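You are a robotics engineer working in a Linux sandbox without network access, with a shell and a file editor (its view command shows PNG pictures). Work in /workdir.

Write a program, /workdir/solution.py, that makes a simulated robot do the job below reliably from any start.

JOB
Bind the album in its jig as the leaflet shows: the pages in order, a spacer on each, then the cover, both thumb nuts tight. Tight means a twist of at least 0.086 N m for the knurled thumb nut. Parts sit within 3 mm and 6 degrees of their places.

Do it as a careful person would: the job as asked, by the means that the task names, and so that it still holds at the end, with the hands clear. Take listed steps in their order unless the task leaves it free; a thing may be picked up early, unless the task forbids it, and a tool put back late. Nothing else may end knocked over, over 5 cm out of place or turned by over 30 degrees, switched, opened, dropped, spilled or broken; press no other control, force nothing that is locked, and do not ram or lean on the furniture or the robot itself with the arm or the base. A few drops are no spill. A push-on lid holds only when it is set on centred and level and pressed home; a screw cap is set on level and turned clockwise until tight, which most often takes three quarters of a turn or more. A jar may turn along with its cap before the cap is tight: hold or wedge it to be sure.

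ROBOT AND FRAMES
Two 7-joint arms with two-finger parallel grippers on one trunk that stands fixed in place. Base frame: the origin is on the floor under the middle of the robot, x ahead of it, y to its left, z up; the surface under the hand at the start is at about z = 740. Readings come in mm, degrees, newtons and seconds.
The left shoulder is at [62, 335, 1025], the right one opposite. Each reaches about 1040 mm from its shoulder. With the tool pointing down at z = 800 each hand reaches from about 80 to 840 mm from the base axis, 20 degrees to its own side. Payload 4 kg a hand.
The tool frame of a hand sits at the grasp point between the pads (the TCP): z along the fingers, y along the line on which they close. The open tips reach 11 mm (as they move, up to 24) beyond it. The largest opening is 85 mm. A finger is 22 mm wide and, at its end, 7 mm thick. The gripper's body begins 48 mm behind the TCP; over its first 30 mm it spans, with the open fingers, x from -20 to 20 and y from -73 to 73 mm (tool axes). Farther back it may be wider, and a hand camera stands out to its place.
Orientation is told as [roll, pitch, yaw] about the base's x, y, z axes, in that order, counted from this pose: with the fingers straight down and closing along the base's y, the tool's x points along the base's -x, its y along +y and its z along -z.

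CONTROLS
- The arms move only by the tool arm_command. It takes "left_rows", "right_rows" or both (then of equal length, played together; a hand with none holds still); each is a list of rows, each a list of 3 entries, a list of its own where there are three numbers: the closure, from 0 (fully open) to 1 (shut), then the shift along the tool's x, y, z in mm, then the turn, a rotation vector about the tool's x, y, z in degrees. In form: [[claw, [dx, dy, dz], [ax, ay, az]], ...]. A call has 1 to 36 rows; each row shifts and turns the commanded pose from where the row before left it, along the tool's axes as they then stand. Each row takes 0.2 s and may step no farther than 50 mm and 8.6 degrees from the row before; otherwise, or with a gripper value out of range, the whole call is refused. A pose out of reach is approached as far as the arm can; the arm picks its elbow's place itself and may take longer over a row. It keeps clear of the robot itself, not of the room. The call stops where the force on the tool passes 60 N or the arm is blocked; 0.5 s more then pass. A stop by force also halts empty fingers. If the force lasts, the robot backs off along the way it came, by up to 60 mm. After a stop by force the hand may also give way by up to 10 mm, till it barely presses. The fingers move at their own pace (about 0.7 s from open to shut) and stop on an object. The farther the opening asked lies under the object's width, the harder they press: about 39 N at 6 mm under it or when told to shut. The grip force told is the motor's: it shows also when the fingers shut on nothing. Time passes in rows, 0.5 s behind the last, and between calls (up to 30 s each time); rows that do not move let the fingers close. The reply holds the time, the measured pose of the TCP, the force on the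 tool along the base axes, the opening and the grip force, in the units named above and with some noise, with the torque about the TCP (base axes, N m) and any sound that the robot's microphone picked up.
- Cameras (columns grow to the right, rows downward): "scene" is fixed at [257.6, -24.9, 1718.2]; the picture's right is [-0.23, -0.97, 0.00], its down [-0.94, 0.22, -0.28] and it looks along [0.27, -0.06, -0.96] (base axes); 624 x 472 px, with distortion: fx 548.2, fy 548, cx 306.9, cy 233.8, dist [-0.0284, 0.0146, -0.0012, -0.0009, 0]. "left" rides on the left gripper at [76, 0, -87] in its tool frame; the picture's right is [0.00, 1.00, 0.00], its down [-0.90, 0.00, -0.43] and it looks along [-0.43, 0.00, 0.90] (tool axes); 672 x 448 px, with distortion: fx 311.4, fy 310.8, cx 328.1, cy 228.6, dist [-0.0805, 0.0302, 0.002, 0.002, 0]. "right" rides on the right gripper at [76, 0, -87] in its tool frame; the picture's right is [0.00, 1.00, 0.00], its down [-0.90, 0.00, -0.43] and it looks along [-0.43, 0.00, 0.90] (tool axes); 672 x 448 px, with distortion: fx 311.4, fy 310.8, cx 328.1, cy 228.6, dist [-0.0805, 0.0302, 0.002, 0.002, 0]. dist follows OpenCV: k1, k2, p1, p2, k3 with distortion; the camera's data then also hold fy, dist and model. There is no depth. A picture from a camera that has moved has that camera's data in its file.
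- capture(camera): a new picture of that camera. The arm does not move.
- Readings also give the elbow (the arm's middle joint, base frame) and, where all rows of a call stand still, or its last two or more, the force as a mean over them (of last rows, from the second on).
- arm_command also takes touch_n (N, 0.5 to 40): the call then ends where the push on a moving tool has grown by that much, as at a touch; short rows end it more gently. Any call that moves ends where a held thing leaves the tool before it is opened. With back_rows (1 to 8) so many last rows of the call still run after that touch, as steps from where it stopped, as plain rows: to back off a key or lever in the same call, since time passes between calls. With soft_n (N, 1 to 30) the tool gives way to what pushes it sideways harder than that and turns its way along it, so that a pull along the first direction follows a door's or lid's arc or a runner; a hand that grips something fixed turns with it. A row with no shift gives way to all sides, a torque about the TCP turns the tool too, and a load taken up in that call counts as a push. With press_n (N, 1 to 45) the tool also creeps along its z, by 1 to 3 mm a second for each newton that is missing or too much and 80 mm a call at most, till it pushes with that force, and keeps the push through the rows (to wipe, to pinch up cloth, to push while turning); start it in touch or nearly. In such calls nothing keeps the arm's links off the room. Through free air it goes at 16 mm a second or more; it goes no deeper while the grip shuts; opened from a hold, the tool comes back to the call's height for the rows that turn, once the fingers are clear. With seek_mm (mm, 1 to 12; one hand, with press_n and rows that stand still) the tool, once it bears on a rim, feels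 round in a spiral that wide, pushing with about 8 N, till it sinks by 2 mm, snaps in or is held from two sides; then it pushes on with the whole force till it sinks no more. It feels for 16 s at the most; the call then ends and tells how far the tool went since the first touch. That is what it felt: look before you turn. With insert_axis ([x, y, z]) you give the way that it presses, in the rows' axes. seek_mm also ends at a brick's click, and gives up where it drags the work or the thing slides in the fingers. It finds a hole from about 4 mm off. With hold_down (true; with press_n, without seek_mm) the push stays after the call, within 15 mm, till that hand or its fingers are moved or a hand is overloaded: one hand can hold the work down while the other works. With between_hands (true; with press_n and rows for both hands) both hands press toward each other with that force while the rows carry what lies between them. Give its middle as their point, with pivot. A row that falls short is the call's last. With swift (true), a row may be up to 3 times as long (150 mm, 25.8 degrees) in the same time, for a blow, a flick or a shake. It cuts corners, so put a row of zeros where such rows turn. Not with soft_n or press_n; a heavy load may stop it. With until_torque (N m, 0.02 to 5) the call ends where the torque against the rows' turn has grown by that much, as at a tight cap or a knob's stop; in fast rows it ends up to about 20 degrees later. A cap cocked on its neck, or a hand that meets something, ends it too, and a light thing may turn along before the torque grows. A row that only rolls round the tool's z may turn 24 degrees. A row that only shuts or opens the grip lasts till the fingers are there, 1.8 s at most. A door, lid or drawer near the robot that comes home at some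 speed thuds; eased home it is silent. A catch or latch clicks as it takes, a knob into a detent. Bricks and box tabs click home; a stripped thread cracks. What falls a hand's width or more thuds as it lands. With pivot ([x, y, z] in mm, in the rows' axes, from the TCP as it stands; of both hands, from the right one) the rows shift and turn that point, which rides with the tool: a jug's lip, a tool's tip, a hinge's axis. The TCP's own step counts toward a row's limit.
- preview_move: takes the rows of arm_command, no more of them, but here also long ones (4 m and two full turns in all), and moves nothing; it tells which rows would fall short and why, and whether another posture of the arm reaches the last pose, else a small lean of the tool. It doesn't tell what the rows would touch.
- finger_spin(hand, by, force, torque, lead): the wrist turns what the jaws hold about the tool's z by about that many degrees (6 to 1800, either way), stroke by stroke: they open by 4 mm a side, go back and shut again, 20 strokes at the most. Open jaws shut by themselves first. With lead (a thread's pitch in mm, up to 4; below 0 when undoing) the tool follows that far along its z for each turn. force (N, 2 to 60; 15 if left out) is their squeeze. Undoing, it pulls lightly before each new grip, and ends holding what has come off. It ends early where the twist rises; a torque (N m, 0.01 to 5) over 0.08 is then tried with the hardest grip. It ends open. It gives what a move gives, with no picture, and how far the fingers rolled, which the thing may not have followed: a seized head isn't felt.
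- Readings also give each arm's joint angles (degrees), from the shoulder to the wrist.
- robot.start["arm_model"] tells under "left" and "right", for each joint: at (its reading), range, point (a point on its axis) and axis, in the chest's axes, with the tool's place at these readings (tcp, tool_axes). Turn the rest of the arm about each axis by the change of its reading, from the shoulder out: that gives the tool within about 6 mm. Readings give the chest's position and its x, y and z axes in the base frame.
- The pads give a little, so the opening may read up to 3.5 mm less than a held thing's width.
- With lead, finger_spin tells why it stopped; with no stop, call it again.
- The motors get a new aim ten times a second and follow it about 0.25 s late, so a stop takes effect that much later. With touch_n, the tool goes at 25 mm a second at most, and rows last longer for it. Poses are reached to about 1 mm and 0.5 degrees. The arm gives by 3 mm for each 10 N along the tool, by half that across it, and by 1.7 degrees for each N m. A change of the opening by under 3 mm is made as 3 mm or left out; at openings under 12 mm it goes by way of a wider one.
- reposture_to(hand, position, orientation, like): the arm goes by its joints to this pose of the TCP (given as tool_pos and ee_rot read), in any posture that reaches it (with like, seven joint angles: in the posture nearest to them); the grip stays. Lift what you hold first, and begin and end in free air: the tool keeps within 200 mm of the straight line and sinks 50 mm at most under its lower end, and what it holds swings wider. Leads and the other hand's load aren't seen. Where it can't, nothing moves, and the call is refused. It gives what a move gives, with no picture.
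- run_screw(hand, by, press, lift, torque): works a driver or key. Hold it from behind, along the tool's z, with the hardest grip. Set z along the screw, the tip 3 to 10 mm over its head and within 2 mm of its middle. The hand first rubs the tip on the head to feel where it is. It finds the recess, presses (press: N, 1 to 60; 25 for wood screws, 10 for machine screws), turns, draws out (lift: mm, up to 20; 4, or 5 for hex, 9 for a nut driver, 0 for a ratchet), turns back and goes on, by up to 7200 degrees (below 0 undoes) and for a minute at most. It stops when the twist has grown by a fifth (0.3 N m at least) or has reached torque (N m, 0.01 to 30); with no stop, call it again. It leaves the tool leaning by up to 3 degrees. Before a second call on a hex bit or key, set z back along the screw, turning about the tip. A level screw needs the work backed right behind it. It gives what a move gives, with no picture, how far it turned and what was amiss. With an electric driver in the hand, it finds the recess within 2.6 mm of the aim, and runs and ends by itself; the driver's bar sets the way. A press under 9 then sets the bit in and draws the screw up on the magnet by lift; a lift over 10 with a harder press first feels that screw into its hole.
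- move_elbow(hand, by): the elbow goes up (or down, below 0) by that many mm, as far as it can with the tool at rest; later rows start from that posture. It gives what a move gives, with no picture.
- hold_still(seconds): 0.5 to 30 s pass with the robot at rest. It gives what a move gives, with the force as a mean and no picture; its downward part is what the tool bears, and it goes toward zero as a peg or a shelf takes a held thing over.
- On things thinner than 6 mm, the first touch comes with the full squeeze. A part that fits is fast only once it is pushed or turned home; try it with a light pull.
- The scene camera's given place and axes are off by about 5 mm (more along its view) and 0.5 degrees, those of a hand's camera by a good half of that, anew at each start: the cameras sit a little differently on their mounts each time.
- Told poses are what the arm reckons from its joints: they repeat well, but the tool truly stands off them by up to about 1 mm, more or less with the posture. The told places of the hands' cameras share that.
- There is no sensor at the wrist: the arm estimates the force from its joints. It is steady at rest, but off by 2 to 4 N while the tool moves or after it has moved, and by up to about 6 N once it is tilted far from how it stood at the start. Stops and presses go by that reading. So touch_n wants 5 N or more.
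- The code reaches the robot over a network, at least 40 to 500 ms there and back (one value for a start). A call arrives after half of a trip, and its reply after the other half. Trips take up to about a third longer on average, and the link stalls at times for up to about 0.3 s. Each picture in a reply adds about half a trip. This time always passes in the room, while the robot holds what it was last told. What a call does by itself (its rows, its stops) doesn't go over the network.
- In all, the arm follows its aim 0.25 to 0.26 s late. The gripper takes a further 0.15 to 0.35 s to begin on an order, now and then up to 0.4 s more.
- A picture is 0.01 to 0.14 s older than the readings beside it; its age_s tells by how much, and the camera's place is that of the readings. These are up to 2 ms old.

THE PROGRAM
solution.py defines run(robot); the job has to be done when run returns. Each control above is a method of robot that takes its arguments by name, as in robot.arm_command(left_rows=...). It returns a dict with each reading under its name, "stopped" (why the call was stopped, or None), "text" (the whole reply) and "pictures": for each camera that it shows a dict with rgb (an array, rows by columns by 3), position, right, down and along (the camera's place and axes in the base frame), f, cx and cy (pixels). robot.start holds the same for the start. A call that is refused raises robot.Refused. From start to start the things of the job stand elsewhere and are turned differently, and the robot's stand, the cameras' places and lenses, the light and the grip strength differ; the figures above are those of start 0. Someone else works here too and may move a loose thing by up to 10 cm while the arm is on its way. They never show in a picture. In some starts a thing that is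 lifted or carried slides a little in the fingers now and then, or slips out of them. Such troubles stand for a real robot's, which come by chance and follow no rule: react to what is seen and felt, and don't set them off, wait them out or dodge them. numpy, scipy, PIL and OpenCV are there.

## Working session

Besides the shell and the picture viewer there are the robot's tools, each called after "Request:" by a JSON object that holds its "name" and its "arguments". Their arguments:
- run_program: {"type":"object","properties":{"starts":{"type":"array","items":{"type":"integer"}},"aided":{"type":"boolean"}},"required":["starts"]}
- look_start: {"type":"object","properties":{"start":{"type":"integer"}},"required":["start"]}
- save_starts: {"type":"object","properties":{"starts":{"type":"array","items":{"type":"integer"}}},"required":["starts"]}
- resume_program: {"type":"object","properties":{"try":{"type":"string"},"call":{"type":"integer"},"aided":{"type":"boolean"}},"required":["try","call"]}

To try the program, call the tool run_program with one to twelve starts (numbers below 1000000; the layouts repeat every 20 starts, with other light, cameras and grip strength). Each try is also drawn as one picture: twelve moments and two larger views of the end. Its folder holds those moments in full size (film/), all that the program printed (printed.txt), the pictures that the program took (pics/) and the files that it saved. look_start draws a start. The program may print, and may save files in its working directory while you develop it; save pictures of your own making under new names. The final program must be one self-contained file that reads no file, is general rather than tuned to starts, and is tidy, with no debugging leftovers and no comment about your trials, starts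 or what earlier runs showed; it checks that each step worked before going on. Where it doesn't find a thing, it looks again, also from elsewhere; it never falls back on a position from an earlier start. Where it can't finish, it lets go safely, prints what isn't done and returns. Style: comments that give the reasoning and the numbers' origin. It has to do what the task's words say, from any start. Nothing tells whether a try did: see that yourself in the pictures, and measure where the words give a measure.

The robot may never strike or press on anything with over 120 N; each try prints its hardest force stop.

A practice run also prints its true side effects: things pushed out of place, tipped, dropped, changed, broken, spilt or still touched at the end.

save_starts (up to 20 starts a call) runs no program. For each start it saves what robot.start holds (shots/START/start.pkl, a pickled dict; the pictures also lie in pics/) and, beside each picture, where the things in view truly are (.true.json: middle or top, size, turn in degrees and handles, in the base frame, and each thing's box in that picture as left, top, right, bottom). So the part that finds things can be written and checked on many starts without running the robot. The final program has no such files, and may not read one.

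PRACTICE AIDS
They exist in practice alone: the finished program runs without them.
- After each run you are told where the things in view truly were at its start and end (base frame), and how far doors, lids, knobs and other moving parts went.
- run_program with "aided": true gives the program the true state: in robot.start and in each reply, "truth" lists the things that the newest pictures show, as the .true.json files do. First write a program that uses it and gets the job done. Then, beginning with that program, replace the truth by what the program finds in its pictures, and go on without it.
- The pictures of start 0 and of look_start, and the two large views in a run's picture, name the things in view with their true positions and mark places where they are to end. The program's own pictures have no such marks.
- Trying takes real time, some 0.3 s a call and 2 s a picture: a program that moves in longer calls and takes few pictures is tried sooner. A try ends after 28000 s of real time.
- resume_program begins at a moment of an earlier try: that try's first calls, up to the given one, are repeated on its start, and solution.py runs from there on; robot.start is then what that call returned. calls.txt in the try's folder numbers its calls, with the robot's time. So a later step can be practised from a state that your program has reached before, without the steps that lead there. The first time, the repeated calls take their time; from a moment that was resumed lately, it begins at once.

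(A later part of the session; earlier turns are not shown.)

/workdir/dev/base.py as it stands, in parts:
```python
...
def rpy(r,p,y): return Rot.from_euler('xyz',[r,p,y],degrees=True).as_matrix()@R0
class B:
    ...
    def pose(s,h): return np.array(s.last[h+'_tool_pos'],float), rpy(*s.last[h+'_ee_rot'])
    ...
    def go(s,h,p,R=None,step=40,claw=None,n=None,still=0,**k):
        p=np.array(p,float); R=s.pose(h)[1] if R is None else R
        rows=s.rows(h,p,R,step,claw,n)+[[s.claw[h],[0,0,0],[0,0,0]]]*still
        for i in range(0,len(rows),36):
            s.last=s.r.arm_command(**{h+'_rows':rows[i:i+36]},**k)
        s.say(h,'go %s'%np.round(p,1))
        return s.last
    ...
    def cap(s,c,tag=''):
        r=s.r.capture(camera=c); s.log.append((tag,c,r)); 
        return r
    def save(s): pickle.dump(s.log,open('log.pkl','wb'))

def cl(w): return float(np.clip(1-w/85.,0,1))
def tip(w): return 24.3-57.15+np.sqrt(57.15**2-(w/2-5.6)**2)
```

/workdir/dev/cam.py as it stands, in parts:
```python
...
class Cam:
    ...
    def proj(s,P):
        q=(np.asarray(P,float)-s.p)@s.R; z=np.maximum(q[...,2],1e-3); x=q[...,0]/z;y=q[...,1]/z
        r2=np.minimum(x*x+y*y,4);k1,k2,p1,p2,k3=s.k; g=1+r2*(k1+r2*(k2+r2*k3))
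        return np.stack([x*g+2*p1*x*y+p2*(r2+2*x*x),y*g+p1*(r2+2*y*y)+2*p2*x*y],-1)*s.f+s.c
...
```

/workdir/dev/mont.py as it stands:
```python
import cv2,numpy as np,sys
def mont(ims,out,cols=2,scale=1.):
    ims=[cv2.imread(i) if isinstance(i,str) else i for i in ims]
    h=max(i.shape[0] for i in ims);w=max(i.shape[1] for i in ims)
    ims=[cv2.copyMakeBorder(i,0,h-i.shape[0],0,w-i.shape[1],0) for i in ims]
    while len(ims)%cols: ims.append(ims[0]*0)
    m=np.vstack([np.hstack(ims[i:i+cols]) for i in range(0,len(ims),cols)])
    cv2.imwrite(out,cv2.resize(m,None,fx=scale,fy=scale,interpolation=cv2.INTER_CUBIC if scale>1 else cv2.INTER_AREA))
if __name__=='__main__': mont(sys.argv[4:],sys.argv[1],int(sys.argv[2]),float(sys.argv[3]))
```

```bash
cd /workdir; cat runs/011_start0/printed.txt runs/011_start2/printed.txt | cut -c1-200; cat > dev/e9.py <<'E'
def run(robot):
    b=B(robot); b.say=lambda *a:None
    b.go('left',[400,400,1050]); b.go('right',[400,-330,1050])
    h='right'
    b.last=robot.reposture_to(hand=h,position=[400,-330,1050],orientation=[0,0,180],like=[0,20,0,90,0,70,0])
    b.go(h,[500,-300,1050])
    def find(name,near=None):
        T=b.cap(h)['truth']
        c=[t for t in T if t['name'].startswith(name)]
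        return min(c,key=lambda t:t['centre'][1] if near is None else np.hypot(*(np.array(t['centre'][:2])-near)))
    def RR(yaw,lean): return rpy(0,0,180+yaw)@Rot.from_euler('y',lean,degrees=True).as_matrix()
    def at(p,zlow,w,R):  # TCP so that lowest tip corner is at zlow, pad centre over p
        z=R[:,2]; x=R[:,0]
        return np.r_[p,zlow+11*abs(x[2])]-z*tip(w)
    for name,w0,off0,dest,tests in [('pink',54,4,(385,-170),[(31,-4,0,750),(31,-4,0,750),(31,-4,20,750),(54,4,20,748),(54,4,10,748),(31,-4,10,750)]),('spacer',16,0,(385,-60),[(16,0,20,748),(16,0,10,748)])]:
        b.go(h,[500,-300,1000],rpy(0,0,180)); w=w0
        t=find(name); yaw=(t['yaw']+180)%180-90; a=np.radians(yaw)
        p=np.array(t['centre'][:2])+off0*np.array([-np.sin(a),np.cos(a)]); R=rpy(0,0,180+yaw); z=754+tip(w)
        b.go(h,[*p,830],R,claw=cl(w+16)); b.go(h,[*p,z],R,step=15); b.go(h,[*p,z],R,claw=cl(w-8),still=2)
        b.go(h,[*p,z+25],R); p=np.array(dest); b.go(h,[*p,z+25],R); b.go(h,[*p,750+tip(w)],R,step=10); b.go(h,b.pose(h)[0],claw=cl(w+10),still=2)
        for w,off,lean,zf in tests:
            b.go(h,[*p,830],R,claw=cl(w+6)); t=find(name,p); yaw=(t['yaw']+180)%180-90; a=np.radians(yaw)
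            p=np.array(t['centre'][:2])+off*np.array([-np.sin(a),np.cos(a)]); R=RR(yaw,lean)
            b.go(h,at(p,zf+20,w+6,R),R,step=15);b.go(h,at(p,zf+6,w+6,R),R,step=15)
            r=b.go(h,at(p,zf-4,w+6,R),R,step=1.5,touch_n=5); zc=r[h+'_tool_pos'][2]
            s='%s w%d lean %d %s foot %s contact %.1f'%(name,w,lean,np.round(R[:,2],2),t['foot_top_z'],zc-at(p,0,w+6,R)[2])
            b.last=robot.arm_command(right_rows=[[cl(w+6),(R.T@[0,0,-1.5]).tolist(),[0,0,0]]]+[[cl(w-8),[0,0,0],[0,0,0]]]*3)
            b.claw[h]=cl(w-8); r=b.last
            s+=' | shut z %.1f w %s g %s F %s'%(r[h+'_tool_pos'][2]-at(p,0,w,R)[2],r[h+'_width'],r[h+'_grip_force'],r[h+'_ft_force'])
            r=b.go(h,at(p,785,w,R),R,step=8); t=find(name,p)
            print(s,'| up w',r[h+'_width'],r[h+'_grip_force'],t['foot_top_z'],t['tilt'])
            if r[h+'_grip_force']>5: b.go(h,at(p,zf+1,w,R),R,step=8)
            b.go(h,b.pose(h)[0],claw=cl(w+10),still=2)
        b.go(h,[*p,830],R)
    b.save()
E
cat dev/base.py dev/e9.py > solution.py
```

```text
pink 758.0 38.4 38.3 [] moved [ 0.8 -0.   0. ] 0 0.0 791.0
spacer 758.0 29.3 29.1 [] moved [ 1.5 -0.8  1. ] 1 0.0 790.0
pink 758.0 37.7 38.2 [] moved [ 0.6 -0.1  1.1] 0 0.0 791.0
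spacer 758.0 30.2 29.3 [] moved [-0.9 -0.2 -0.2] 0 0.0 788.0
pink 758.0 38.1 39.1 [] moved [ 0.3 -0.2 -1.9] 0 0.0 788.0
spacer 758.0 27.3 27.5 [] moved [-0.6 -0.3 -0.1] 1 0.0 789.0
pink 758.0 38.2 0.0 ['stopped in row): the held thing left t45.7'] moved [  0.3  -6.8 -39.8] 0 1.0 750.0
spacer 758.0 26.8 26.7 [] moved [0.6 0.1 0.3] 0 0.0 789.0
pink 748.0 0.5 0.1 [] moved [ -0.1   1.1 -27.8] 0 0.0 750.0
spacer 758.0 25.8 25.3 [] moved [1.1 0.1 0.4] 1 0.0 788.0
pink 748.0 1.1 0.1 [] moved [  1.    0.4 -27.1] 0 0.0 750.0
spacer 758.0 38.7 38.5 [] moved [1.1 0.4 0.8] 0 0.0 790.0
pink 758.0 24.7 35.8 [] moved [ 0.1 -0.5  1.4] 0 0.0 790.0
spacer 758.0 27.7 27.3 [] moved [-0.4  0.7 -0.9] 0 0.0 788.0
pink 758.0 36.4 36.1 [] moved [-0.   0.2  0.8] 1 0.0 791.0
spacer 758.0 27.5 27.2 [] moved [-0.5 -0.4  0. ] 0 0.0 788.0
pink 758.0 29.3 29.2 [] moved [ 0.1 -0.3  0.3] 0 0.0 789.0
spacer 758.0 26.8 26.9 [] moved [ 0.  -0.1  0.8] 0 0.0 789.0
pink 758.0 25.8 0.0 ['stopped in row): the held thing left t42.9'] moved [ 34.4  -2.6 -34.2] 5 2.0 756.0
spacer 758.0 25.2 25.5 [] moved [-0.5  0.  -0.1] 1 0.0 790.0
tilted {'name': 'pink album page', 'centre': [538.0, -357.0, 756.0], 'size': [62.0, 116.0, 5.0], 'yaw': -86.0, 'tilt': 5, 'foot_top_z': [748.0, 763.0]}
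spacer 758.0 26.5 26.2 [] moved [0.3 0.3 0.6] 0 0.0 789.0
tilted {'name': 'pink album page', 'centre': [538.0, -357.0, 756.0], 'size': [62.0, 116.0, 5.0], 'yaw': -86.0, 'tilt': 5, 'foot_top_z': [748.0, 763.0]}
spacer 758.0 26.5 26.9 [] moved [-1.3  0.6 -0.8] 0 0.0 788.0
```

Request:
{"name": "run_program", "arguments": {"starts": [20], "aided": true}}

```text
start 20: the program ran to its end; ended at 157 s after 104 calls; force stops 0; side effects: none; picture: runs/014_start20/film.png
truly, at the start (base frame, mm): pink album page middle [520.0, -302.0, 760.0], turned -88.0 degrees; spacer strip middle [520.0, 117.0, 759.0], turned -90.0 degrees; green album page middle [520.0, 191.0, 760.0], turned -92.0 degrees; spacer strip middle [520.0, 270.0, 759.0], turned -90.0 degrees; yellow album page middle [520.0, 44.0, 760.0], turned -89.0 degrees; spacer strip middle [520.0, -378.0, 759.0], turned -90.0 degrees; front cover middle [520.0, -205.0, 759.0], turned -91.0 degrees; knurled thumb nut middle [380.0, 63.0, 754.0], turned 29.0 degrees; knurled thumb nut middle [434.0, -274.0, 754.0], turned 7.0 degrees; back cover middle [520.0, -80.0, 771.0], turned -90.0 degrees; album project board middle [480.0, -80.0, 750.0], turned -90.0 degrees
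truly, at the end (base frame, mm): pink album page middle [386.0, -175.0, 750.0], turned -89.0 degrees; spacer strip middle [520.0, 117.0, 759.0], turned -90.0 degrees; green album page middle [520.0, 191.0, 760.0], turned -92.0 degrees; spacer strip middle [520.0, 270.0, 759.0], turned -90.0 degrees; yellow album page middle [520.0, 44.0, 760.0], turned -89.0 degrees; spacer strip middle [384.0, -61.0, 749.0], turned -90.0 degrees; front cover middle [520.0, -205.0, 759.0], turned -91.0 degrees; knurled thumb nut middle [380.0, 63.0, 754.0], turned 29.0 degrees; knurled thumb nut middle [434.0, -274.0, 754.0], turned 7.0 degrees; album project board middle [480.0, -80.0, 750.0], turned -90.0 degrees; back cover middle [520.0, -80.0, 771.0], turned -90.0 degrees; album leaflet middle [822.0, -41.0, 873.0], turned -82.0 degrees
pink w31 lean 0 [ 0.  0. -1.] foot [748.0, 753.0] contact 749.7 | shut z 750.2 w 30.1 g 33.6 F [-0.4, 2.7, 5.9] | up w 30.1 34.0 [781.0, 786.0] 0
pink w31 lean 0 [ 0.  0. -1.] foot [748.0, 753.0] contact 750.0 | shut z 750.0 w 30.1 g 34.0 F [-0.3, 1.5, 4.0] | up w 30.1 34.0 [781.0, 786.0] 0
pink w31 lean 20 [ 0.34  0.01 -0.94] foot [748.0, 753.0] contact 749.8 | shut z 749.9 w 30.1 g 34.4 F [-0.7, 0.3, 5.8] | up w 30.1 34.2 [780.0, 786.0] 1
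pink w54 lean 20 [ 0.34  0.01 -0.94] foot [748.0, 753.0] contact 747.9 | shut z 748.1 w 53.9 g 33.7 F [-2.0, 1.5, 6.9] | up w 53.9 33.8 [782.0, 788.0] 0
pink w54 lean 10 [ 0.17  0.01 -0.98] foot [748.0, 753.0] contact 747.9 | shut z 748.2 w 53.9 g 34.2 F [-0.4, -1.7, 6.4] | up w 53.9 34.2 [782.0, 787.0] 0
pink w31 lean 10 [ 0.17  0.01 -0.98] foot [748.0, 753.0] contact 749.5 | shut z 749.6 w 30.1 g 33.1 F [0.0, 2.3, 4.9] | up w 30.1 33.5 [781.0, 787.0] 1
spacer w16 lean 20 [ 0.34 -0.   -0.94] foot [748.0, 751.0] contact 748.0 | shut z 747.9 w 16.1 g 25.8 F [-1.6, 0.2, 5.8] | up w 16.1 25.5 [783.0, 787.0] 0
spacer w16 lean 10 [ 0.17 -0.   -0.98] foot [748.0, 751.0] contact 747.9 | shut z 747.8 w 16.1 g 24.4 F [-1.0, -1.4, 4.0] | up w 16.1 23.8 [783.0, 786.0] 0
```

Request:
{"name": "save_starts", "arguments": {"starts": [21,22,23,24,25,26,27,28,29,30,31,32,33,34,35,36,37,38,39,40]}}

```text
shots/21: start.pkl, pics/000_scene.true.json, pics/000_right.true.json, pics/000_left.true.json
shots/22: start.pkl, pics/000_scene.true.json, pics/000_right.true.json, pics/000_left.true.json
shots/23: start.pkl, pics/000_scene.true.json, pics/000_right.true.json, pics/000_left.true.json
shots/24: start.pkl, pics/000_scene.true.json, pics/000_right.true.json, pics/000_left.true.json
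shots/25: start.pkl, pics/000_scene.true.json, pics/000_right.true.json, pics/000_left.true.json
shots/26: start.pkl, pics/000_scene.true.json, pics/000_right.true.json, pics/000_left.true.json
shots/27: start.pkl, pics/000_scene.true.json, pics/000_right.true.json, pics/000_left.true.json
shots/28: start.pkl, pics/000_scene.true.json, pics/000_right.true.json, pics/000_left.true.json
shots/29: start.pkl, pics/000_scene.true.json, pics/000_right.true.json, pics/000_left.true.json
shots/30: start.pkl, pics/000_scene.true.json, pics/000_right.true.json, pics/000_left.true.json
shots/31: start.pkl, pics/000_scene.true.json, pics/000_right.true.json, pics/000_left.true.json
shots/32: start.pkl, pics/000_scene.true.json, pics/000_right.true.json, pics/000_left.true.json
shots/33: start.pkl, pics/000_scene.true.json, pics/000_right.true.json, pics/000_left.true.json
shots/34: start.pkl, pics/000_scene.true.json, pics/000_right.true.json, pics/000_left.true.json
shots/35: start.pkl, pics/000_scene.true.json, pics/000_right.true.json, pics/000_left.true.json
shots/36: start.pkl, pics/000_scene.true.json, pics/000_right.true.json, pics/000_left.true.json
shots/37: start.pkl, pics/000_scene.true.json, pics/000_right.true.json, pics/000_left.true.json
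shots/38: start.pkl, pics/000_scene.true.json, pics/000_right.true.json, pics/000_left.true.json
shots/39: start.pkl, pics/000_scene.true.json, pics/000_right.true.json, pics/000_left.true.json
shots/40: start.pkl, pics/000_scene.true.json, pics/000_right.true.json, pics/000_left.true.json
```

```bash
cd /workdir; cat > dev/col.py <<'E'
import sys,json,glob,pickle; sys.path.insert(0,'dev')
from cam import *
import collections
D=collections.defaultdict(list)
for s in sorted(int(d.split('/')[1]) for d in glob.glob('shots/*/start.pkl')):
    S=pickle.load(open('shots/%d/start.pkl'%s,'rb'))
    T=sum([json.load(open(f))['things'] for f in glob.glob('shots/%d/pics/*.true.json'%s)],[])
    jig=[np.array(t['centre'][:2]) for t in T if t['name']=='back cover'][0]
    for h in ('left','right'):
        c=Cam(S['pictures'][h])
        def samp(pts,z):
            P=np.array([[jig[0]+x,jig[1]+y,z] for x,y in pts]); uv=c.proj(P)
            ok=(uv[:,0]>3)&(uv[:,0]<668)&(uv[:,1]>3)&(uv[:,1]<280)
            if ok.sum()<max(2,len(pts)*.3): return None
            u=np.round(uv[ok]).astype(int); return np.median(c.rgb[u[:,1],u[:,0]].astype(float),0)
        U=np.arange(-24,25,3)
        mat=samp([(x,y) for x in range(-180,-80,10) for y in range(-380,380,20)],748)
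        if mat is None: continue
        M=dict(pink=samp([(u,-201) for u in U],760),green=samp([(u,292) for u in U],760),yellow=samp([(u,145) for u in U],760),
          spacer=samp([(u,-298) for u in U],761),spacer2=samp([(u,197) for u in U],761),band=samp([(u,-107) for u in U],761),teal=samp([(u,y) for u in(-50,-46,46,50) for y in (-140,-133,-126)],761),
          plate=samp([(u,y) for u in U for y in(-46,46)],757),back=samp([(u,-5) for u in U],759),table=samp([(-225,y) for y in range(-300,300,20)],740))
        for k,v in M.items():
            if v is not None:
                l=np.log(v+8)-np.log(mat+8); D[k].append([l[0]-l[1],l[2]-l[1],l[1],*v,s])
        l=np.log(mat+8);D['mat'].append([l[0]-l[1],l[2]-l[1],l[1],*mat,s])
np.set_printoptions(precision=2,suppress=True,linewidth=150)
for k,v in D.items():
    v=np.array(v); print(k,len(v),'\n',np.percentile(v[:,:6],[0,10,50,90,100],axis=0).T[:3].reshape(1,-1),np.median(v[:,3:6],0))
pickle.dump(dict(D),open('/tmp/col.pkl','wb'))
import matplotlib; matplotlib.use('Agg'); import matplotlib.pyplot as plt
f,a=plt.subplots(1,2,figsize=(14,7))
for k,v in D.items():
    v=np.array(v)
    if k!='mat': a[0].plot(v[:,0],v[:,1],'.',label=k); a[1].plot(v[:,0]-v[:,1],v[:,2],'.')
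a[0].legend(); plt.savefig('/tmp/m.png')
E
python3 dev/col.py
```

```text
pink 55 
 [[ 0.24  0.3   0.39  0.41  0.42 -0.01 -0.01  0.    0.01  0.02  0.    0.11  0.18  0.29  0.33]] [224. 159. 166.]
green 38 
 [[-0.15 -0.14 -0.12 -0.05  0.1  -0.34 -0.23 -0.21 -0.13 -0.09 -0.85  0.4   0.51  0.57  0.62]] [188.  228.5 193. ]
yellow 51 
 [[-0.01  0.04  0.13  0.18  0.2  -0.76 -0.75 -0.63 -0.42 -0.18  0.27  0.41  0.5   0.57  0.63]] [245. 227. 126.]
spacer 36 
 [[ 0.21  0.31  0.33  0.34  0.35 -0.38 -0.37 -0.36 -0.35 -0.21 -0.35 -0.28 -0.15 -0.08 -0.02]] [146.  109.5  77.5]
spacer2 45 
 [[ 0.03  0.29  0.31  0.33  0.34 -0.38 -0.37 -0.36 -0.34 -0.07 -0.16 -0.1  -0.04  0.04  0.07]] [168. 130.  91.]
band 60 
 [[ 0.18  0.36  0.41  0.42  0.43 -0.43 -0.42 -0.4  -0.37 -0.24 -0.64 -0.57 -0.47 -0.39 -0.24]] [114.5  79.5  53. ]
teal 68 
 [[-0.58 -0.57 -0.55 -0.53 -0.26 -0.04 -0.02 -0.01 -0.    0.01 -0.43 -0.33 -0.24 -0.17 -0.05]] [ 52.   102.25 106.25]
plate 60 
 [[-0.02  0.01  0.02  0.04  0.05 -0.04 -0.03 -0.02 -0.    0.01 -0.58 -0.51 -0.31 -0.09  0.03]] [ 94.  96. 100.]
back 60 
 [[ 0.01  0.05  0.11  0.13  0.14 -0.24 -0.23 -0.22 -0.14 -0.08  0.37  0.42  0.51  0.58  0.73]] [236.  224.  190.5]
table 53 
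 [[ 0.15  0.17  0.17  0.18  0.19 -0.3  -0.28 -0.27 -0.25 -0.25  0.07  0.16  0.2   0.22  0.28]] [192. 167. 133.]
mat 74 
 [[-0.12 -0.1  -0.06 -0.02  0.07 -0.04 -0.01  0.04  0.08  0.1   4.73  4.79  4.96  5.16  5.24]] [128.5 135.  140. ]Traceback (most recent call last):
  File "/workdir/dev/col.py", line 30, in <module>
    import matplotlib; matplotlib.use('Agg'); import matplotlib.pyplot as plt
    ^^^^^^^^^^^^^^^^^
ModuleNotFoundError: No module named 'matplotlib'
```

```bash
cd /workdir; python3 -c "
import pickle,numpy as np
np.set_printoptions(precision=2,suppress=True,linewidth=150)
D=pickle.load(open('/tmp/col.pkl','rb'))
for k in ('yellow','green','pink'):
    v=np.array(D[k]); g=(v[:,4]+8)/np.exp(v[:,2])-8
    o=np.argsort(g); print(k); print(np.c_[g,v][o][::4])
"
```

```text
yellow
[[105.     0.16  -0.69   0.56 212.   189.    93.     3.  ]
 [112.     0.17  -0.73   0.52 226.   193.    87.    39.  ]
 [119.     0.16  -0.73   0.5  224.   202.   100.    37.  ]
 [124.     0.18  -0.73   0.52 246.   213.   100.    34.  ]
 [129.     0.03  -0.62   0.57 255.   234.   117.    34.  ]
 [131.     0.06  -0.63   0.58 255.   241.   125.    38.  ]
 [134.     0.09  -0.56   0.5  248.   226.   126.     2.  ]
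 [135.     0.17  -0.75   0.47 252.   221.   105.    21.  ]
 [138.     0.08  -0.35   0.38 212.   205.   144.    13.  ]
 [141.     0.04  -0.42   0.56 253.   254.   163.     7.  ]
 [148.     0.05  -0.46   0.46 239.   240.   159.    10.  ]
 [161.     0.11  -0.47   0.41 251.   247.   161.    26.  ]
 [169.     0.07  -0.58   0.39 254.   254.   145.    31.  ]]
green
[[105.    -0.13  -0.22   0.56 156.   190.   155.     3.  ]
 [113.    -0.14  -0.24   0.53 156.   197.   167.    29.  ]
 [123.    -0.14  -0.22   0.57 183.   223.   183.    15.  ]
 [127.    -0.15  -0.23   0.55 178.   225.   193.     5.  ]
 [131.    -0.11  -0.19   0.61 220.   248.   205.    38.  ]
 [134.    -0.12  -0.2    0.51 201.   228.   187.     2.  ]
 [137.    -0.06  -0.34  -0.85  49.    54.    37.    24.  ]
 [138.    -0.12  -0.19   0.53 207.   240.   198.    18.  ]
 [161.    -0.05  -0.14   0.4  213.   245.   226.    26.  ]
 [172.     0.1   -0.09   0.38 255.   255.   255.    30.  ]]
pink
[[105.     0.42  -0.01   0.16 183.   125.   127.     3.  ]
 [111.     0.41   0.02   0.28 224.   150.   150.    24.  ]
 [113.     0.4   -0.01   0.21 197.   142.   151.    14.  ]
 [119.     0.4   -0.01   0.16 200.5  140.5  148.    37.  ]
 [123.     0.37   0.     0.24 220.   159.   166.    37.  ]
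 [127.     0.41  -0.01   0.17 217.   152.   155.    13.  ]
 [131.     0.39   0.     0.13 223.   151.   155.    33.  ]
 [134.     0.41  -0.01   0.   184.   134.   143.     0.  ]
 [135.     0.41  -0.     0.23 251.   172.   179.    21.  ]
 [138.     0.39   0.01   0.23 252.   176.   179.    13.  ]
 [141.     0.29   0.01   0.31 252.   195.   196.     7.  ]
 [148.     0.31   0.02   0.19 234.   180.   196.    10.  ]
 [161.     0.36   0.     0.13 244.   184.5  198.    26.  ]
 [169.     0.31   0.01   0.16 255.   199.   209.5   31.  ]]
```

```bash
cd /workdir; python3 -c "
import pickle,cv2,sys,numpy as np
sys.path.insert(0,'dev')
from mont import mont
ims=[]
for s in range(41):
    S=pickle.load(open('shots/%d/start.pkl'%s,'rb'))
    for h in ('left','right'):
        r=S['pictures'][h]['rgb']; ims.append((np.percentile(r,90),s,h,r[...,::-1].copy()))
ims.sort(key=lambda x:-x[0])
print([(i[1],i[2]) for i in ims[:10]+ims[-2:]])
mont([i[3] for i in ims[:10]+ims[-2:]],'/tmp/m.png',3,0.85)
"
```

```text
Traceback (most recent call last):
  File "<string>", line 7, in <module>
    S=pickle.load(open('shots/%d/start.pkl'%s,'rb'))
                  ~~~~^^^^^^^^^^^^^^^^^^^^^^^^^^^^^
FileNotFoundError: [Errno 2] No such file or directory: 'shots/20/start.pkl'
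```

View /tmp/m.png

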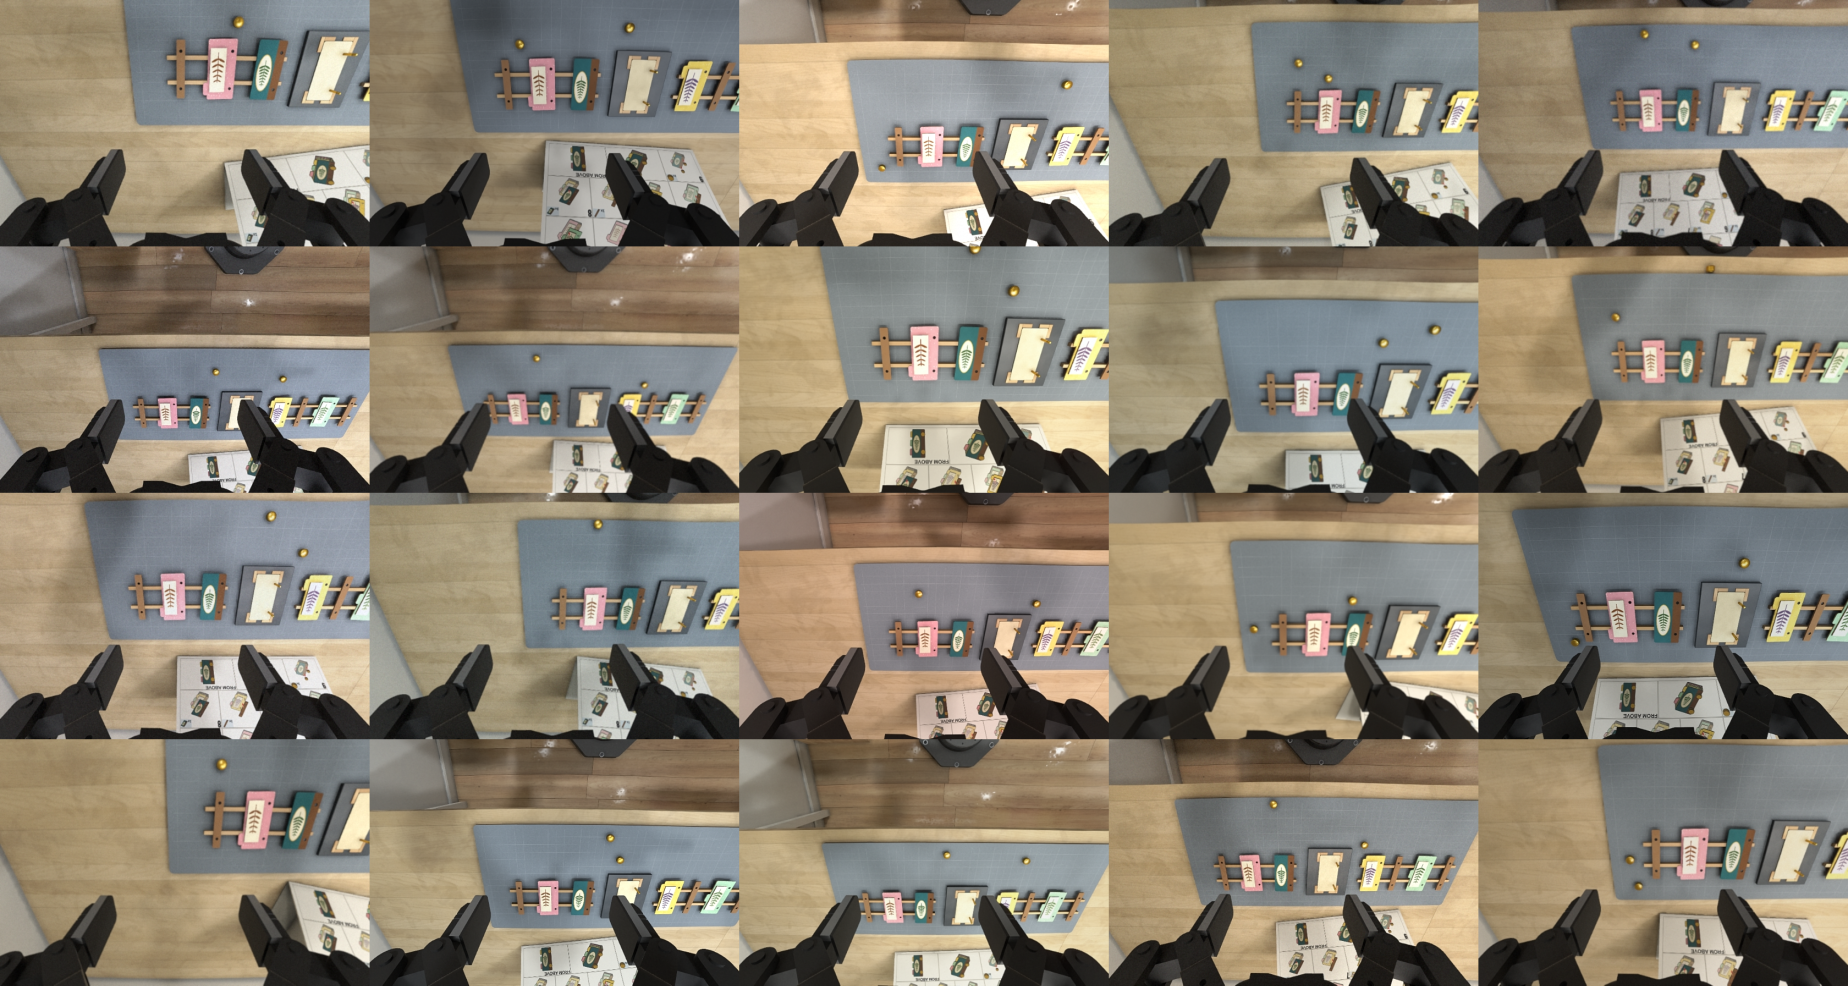

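```bash
cd /workdir; python3 -c "
import pickle,cv2,sys,numpy as np,glob
sys.path.insert(0,'dev')
from mont import mont
ims=[]
for f in glob.glob('shots/*/start.pkl'):
    S=pickle.load(open(f,'rb'))
    for h in ('left','right'):
        r=S['pictures'][h]['rgb']; ims.append((np.percentile(r,90),f.split('/')[1],h,r[...,::-1].copy()))
ims.sort(key=lambda x:-x[0])
print([(i[1],i[2]) for i in ims[:8]+ims[-1:]])
mont([i[3] for i in ims[:8]+ims[-1:]],'/tmp/m.png',3,0.8)
"
```

```text
[('30', 'right'), ('10', 'left'), ('28', 'left'), ('19', 'left'), ('22', 'left'), ('31', 'left'), ('23', 'left'), ('2', 'right'), ('29', 'right')]
```

View /tmp/m.png

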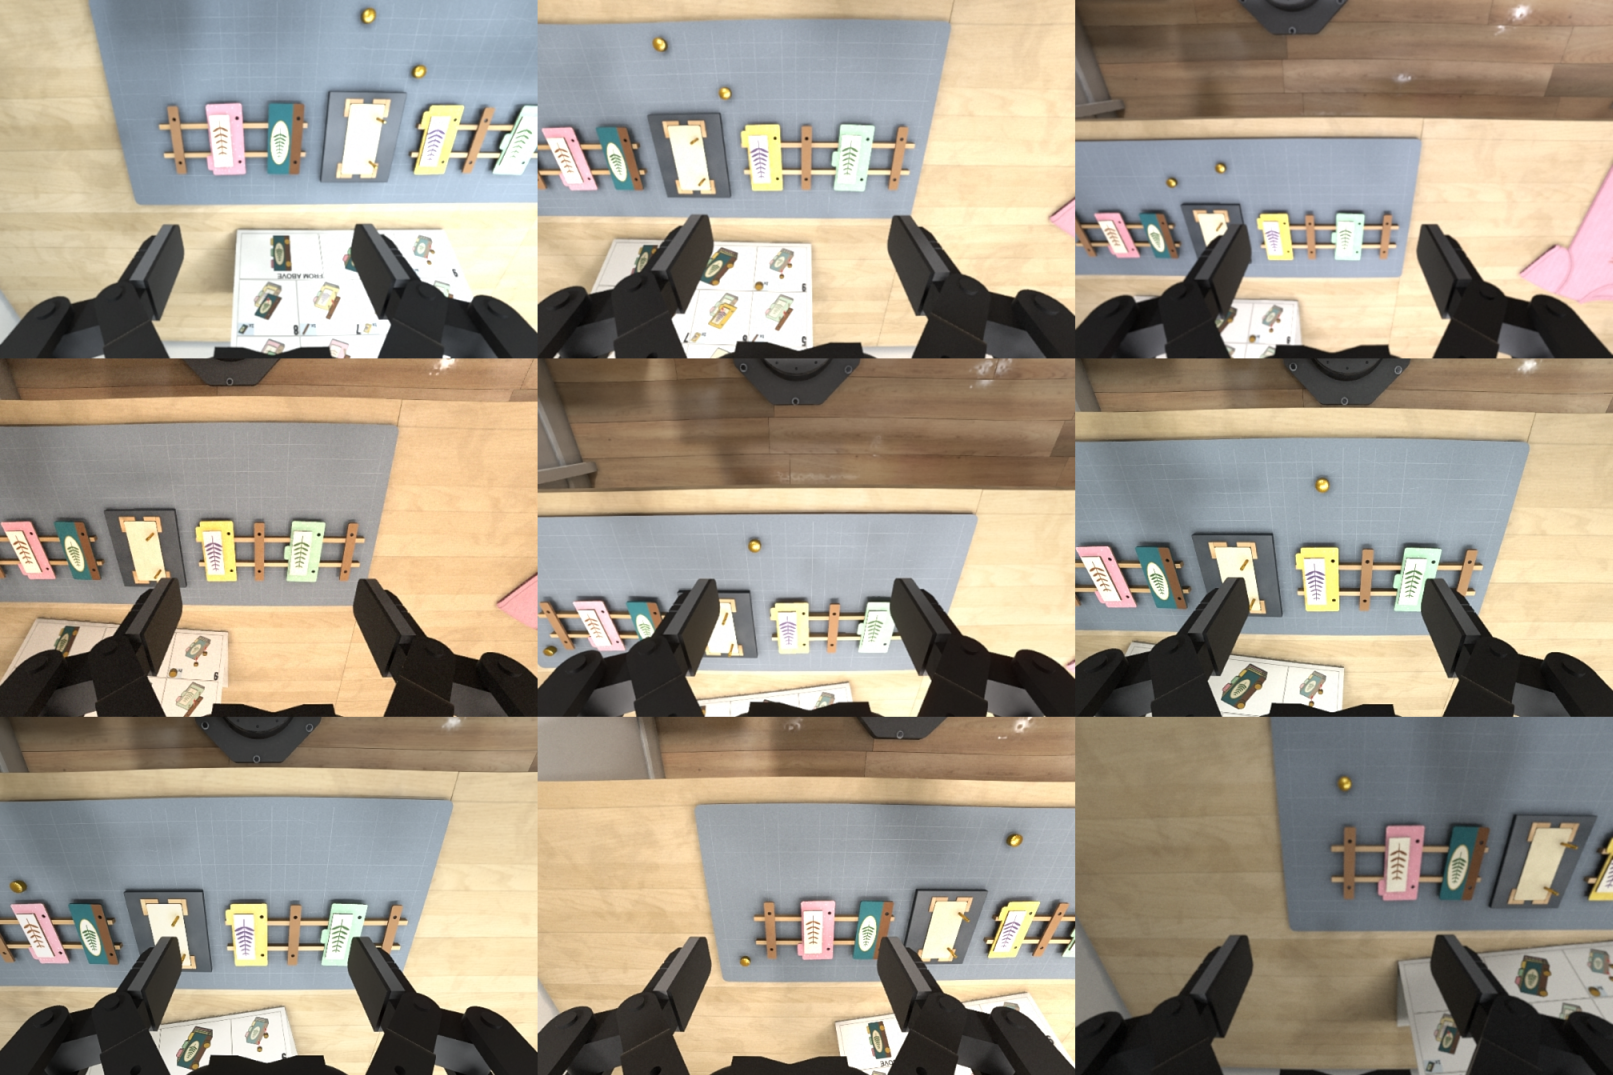

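```bash
cd /workdir; python3 -c "
import pickle,cv2,sys,numpy as np
sys.path.insert(0,'dev')
from mont import mont
from cam import Cam
ims=[]
for run in ('005_start0','006_start20'):
  L=pickle.load(open('runs/%s/log.pkl'%run,'rb'))
  print([np.median(r['pictures'][c]['rgb'][:60].reshape(-1,3),0).astype(int).tolist() for t,c,r in L[1::4]])
D={t:r['pictures'][c] for t,c,r in L}
def crop(p,P,r=50,s=4):
    c=Cam(p); u,v=c.proj(P).astype(int); im=cv2.copyMakeBorder(p['rgb'],r,r,r,r,0)[v:v+2*r,u:u+2*r,::-1]; return cv2.resize(im,None,fx=s,fy=s,interpolation=cv2.INTER_CUBIC)
ims=[crop(D['nut'],[434,-274,754]),crop(D['nutgrip'],[434,-274,754]),crop(D['nutover'],[484,-61,790]),crop(D['after6'],[556,-61,780]),crop(D['cal'],[556,-61,770]),crop(D['cal'],[484,-61,770]),crop(D['cal'],[575,-100,760]),crop(D['over6'],[556,-61,790])]
mont(ims,'/tmp/m.png',4,1)
"
```

```text
[[151, 162, 170], [143, 152, 159], [135, 145, 152], [151, 162, 170], [148, 165, 175], [118, 128, 135]]
[[143, 149, 146], [145, 150, 147], [119, 124, 121], [152, 158, 156], [139, 145, 142], [134, 139, 136], [137, 143, 140], [113, 118, 115]]
```

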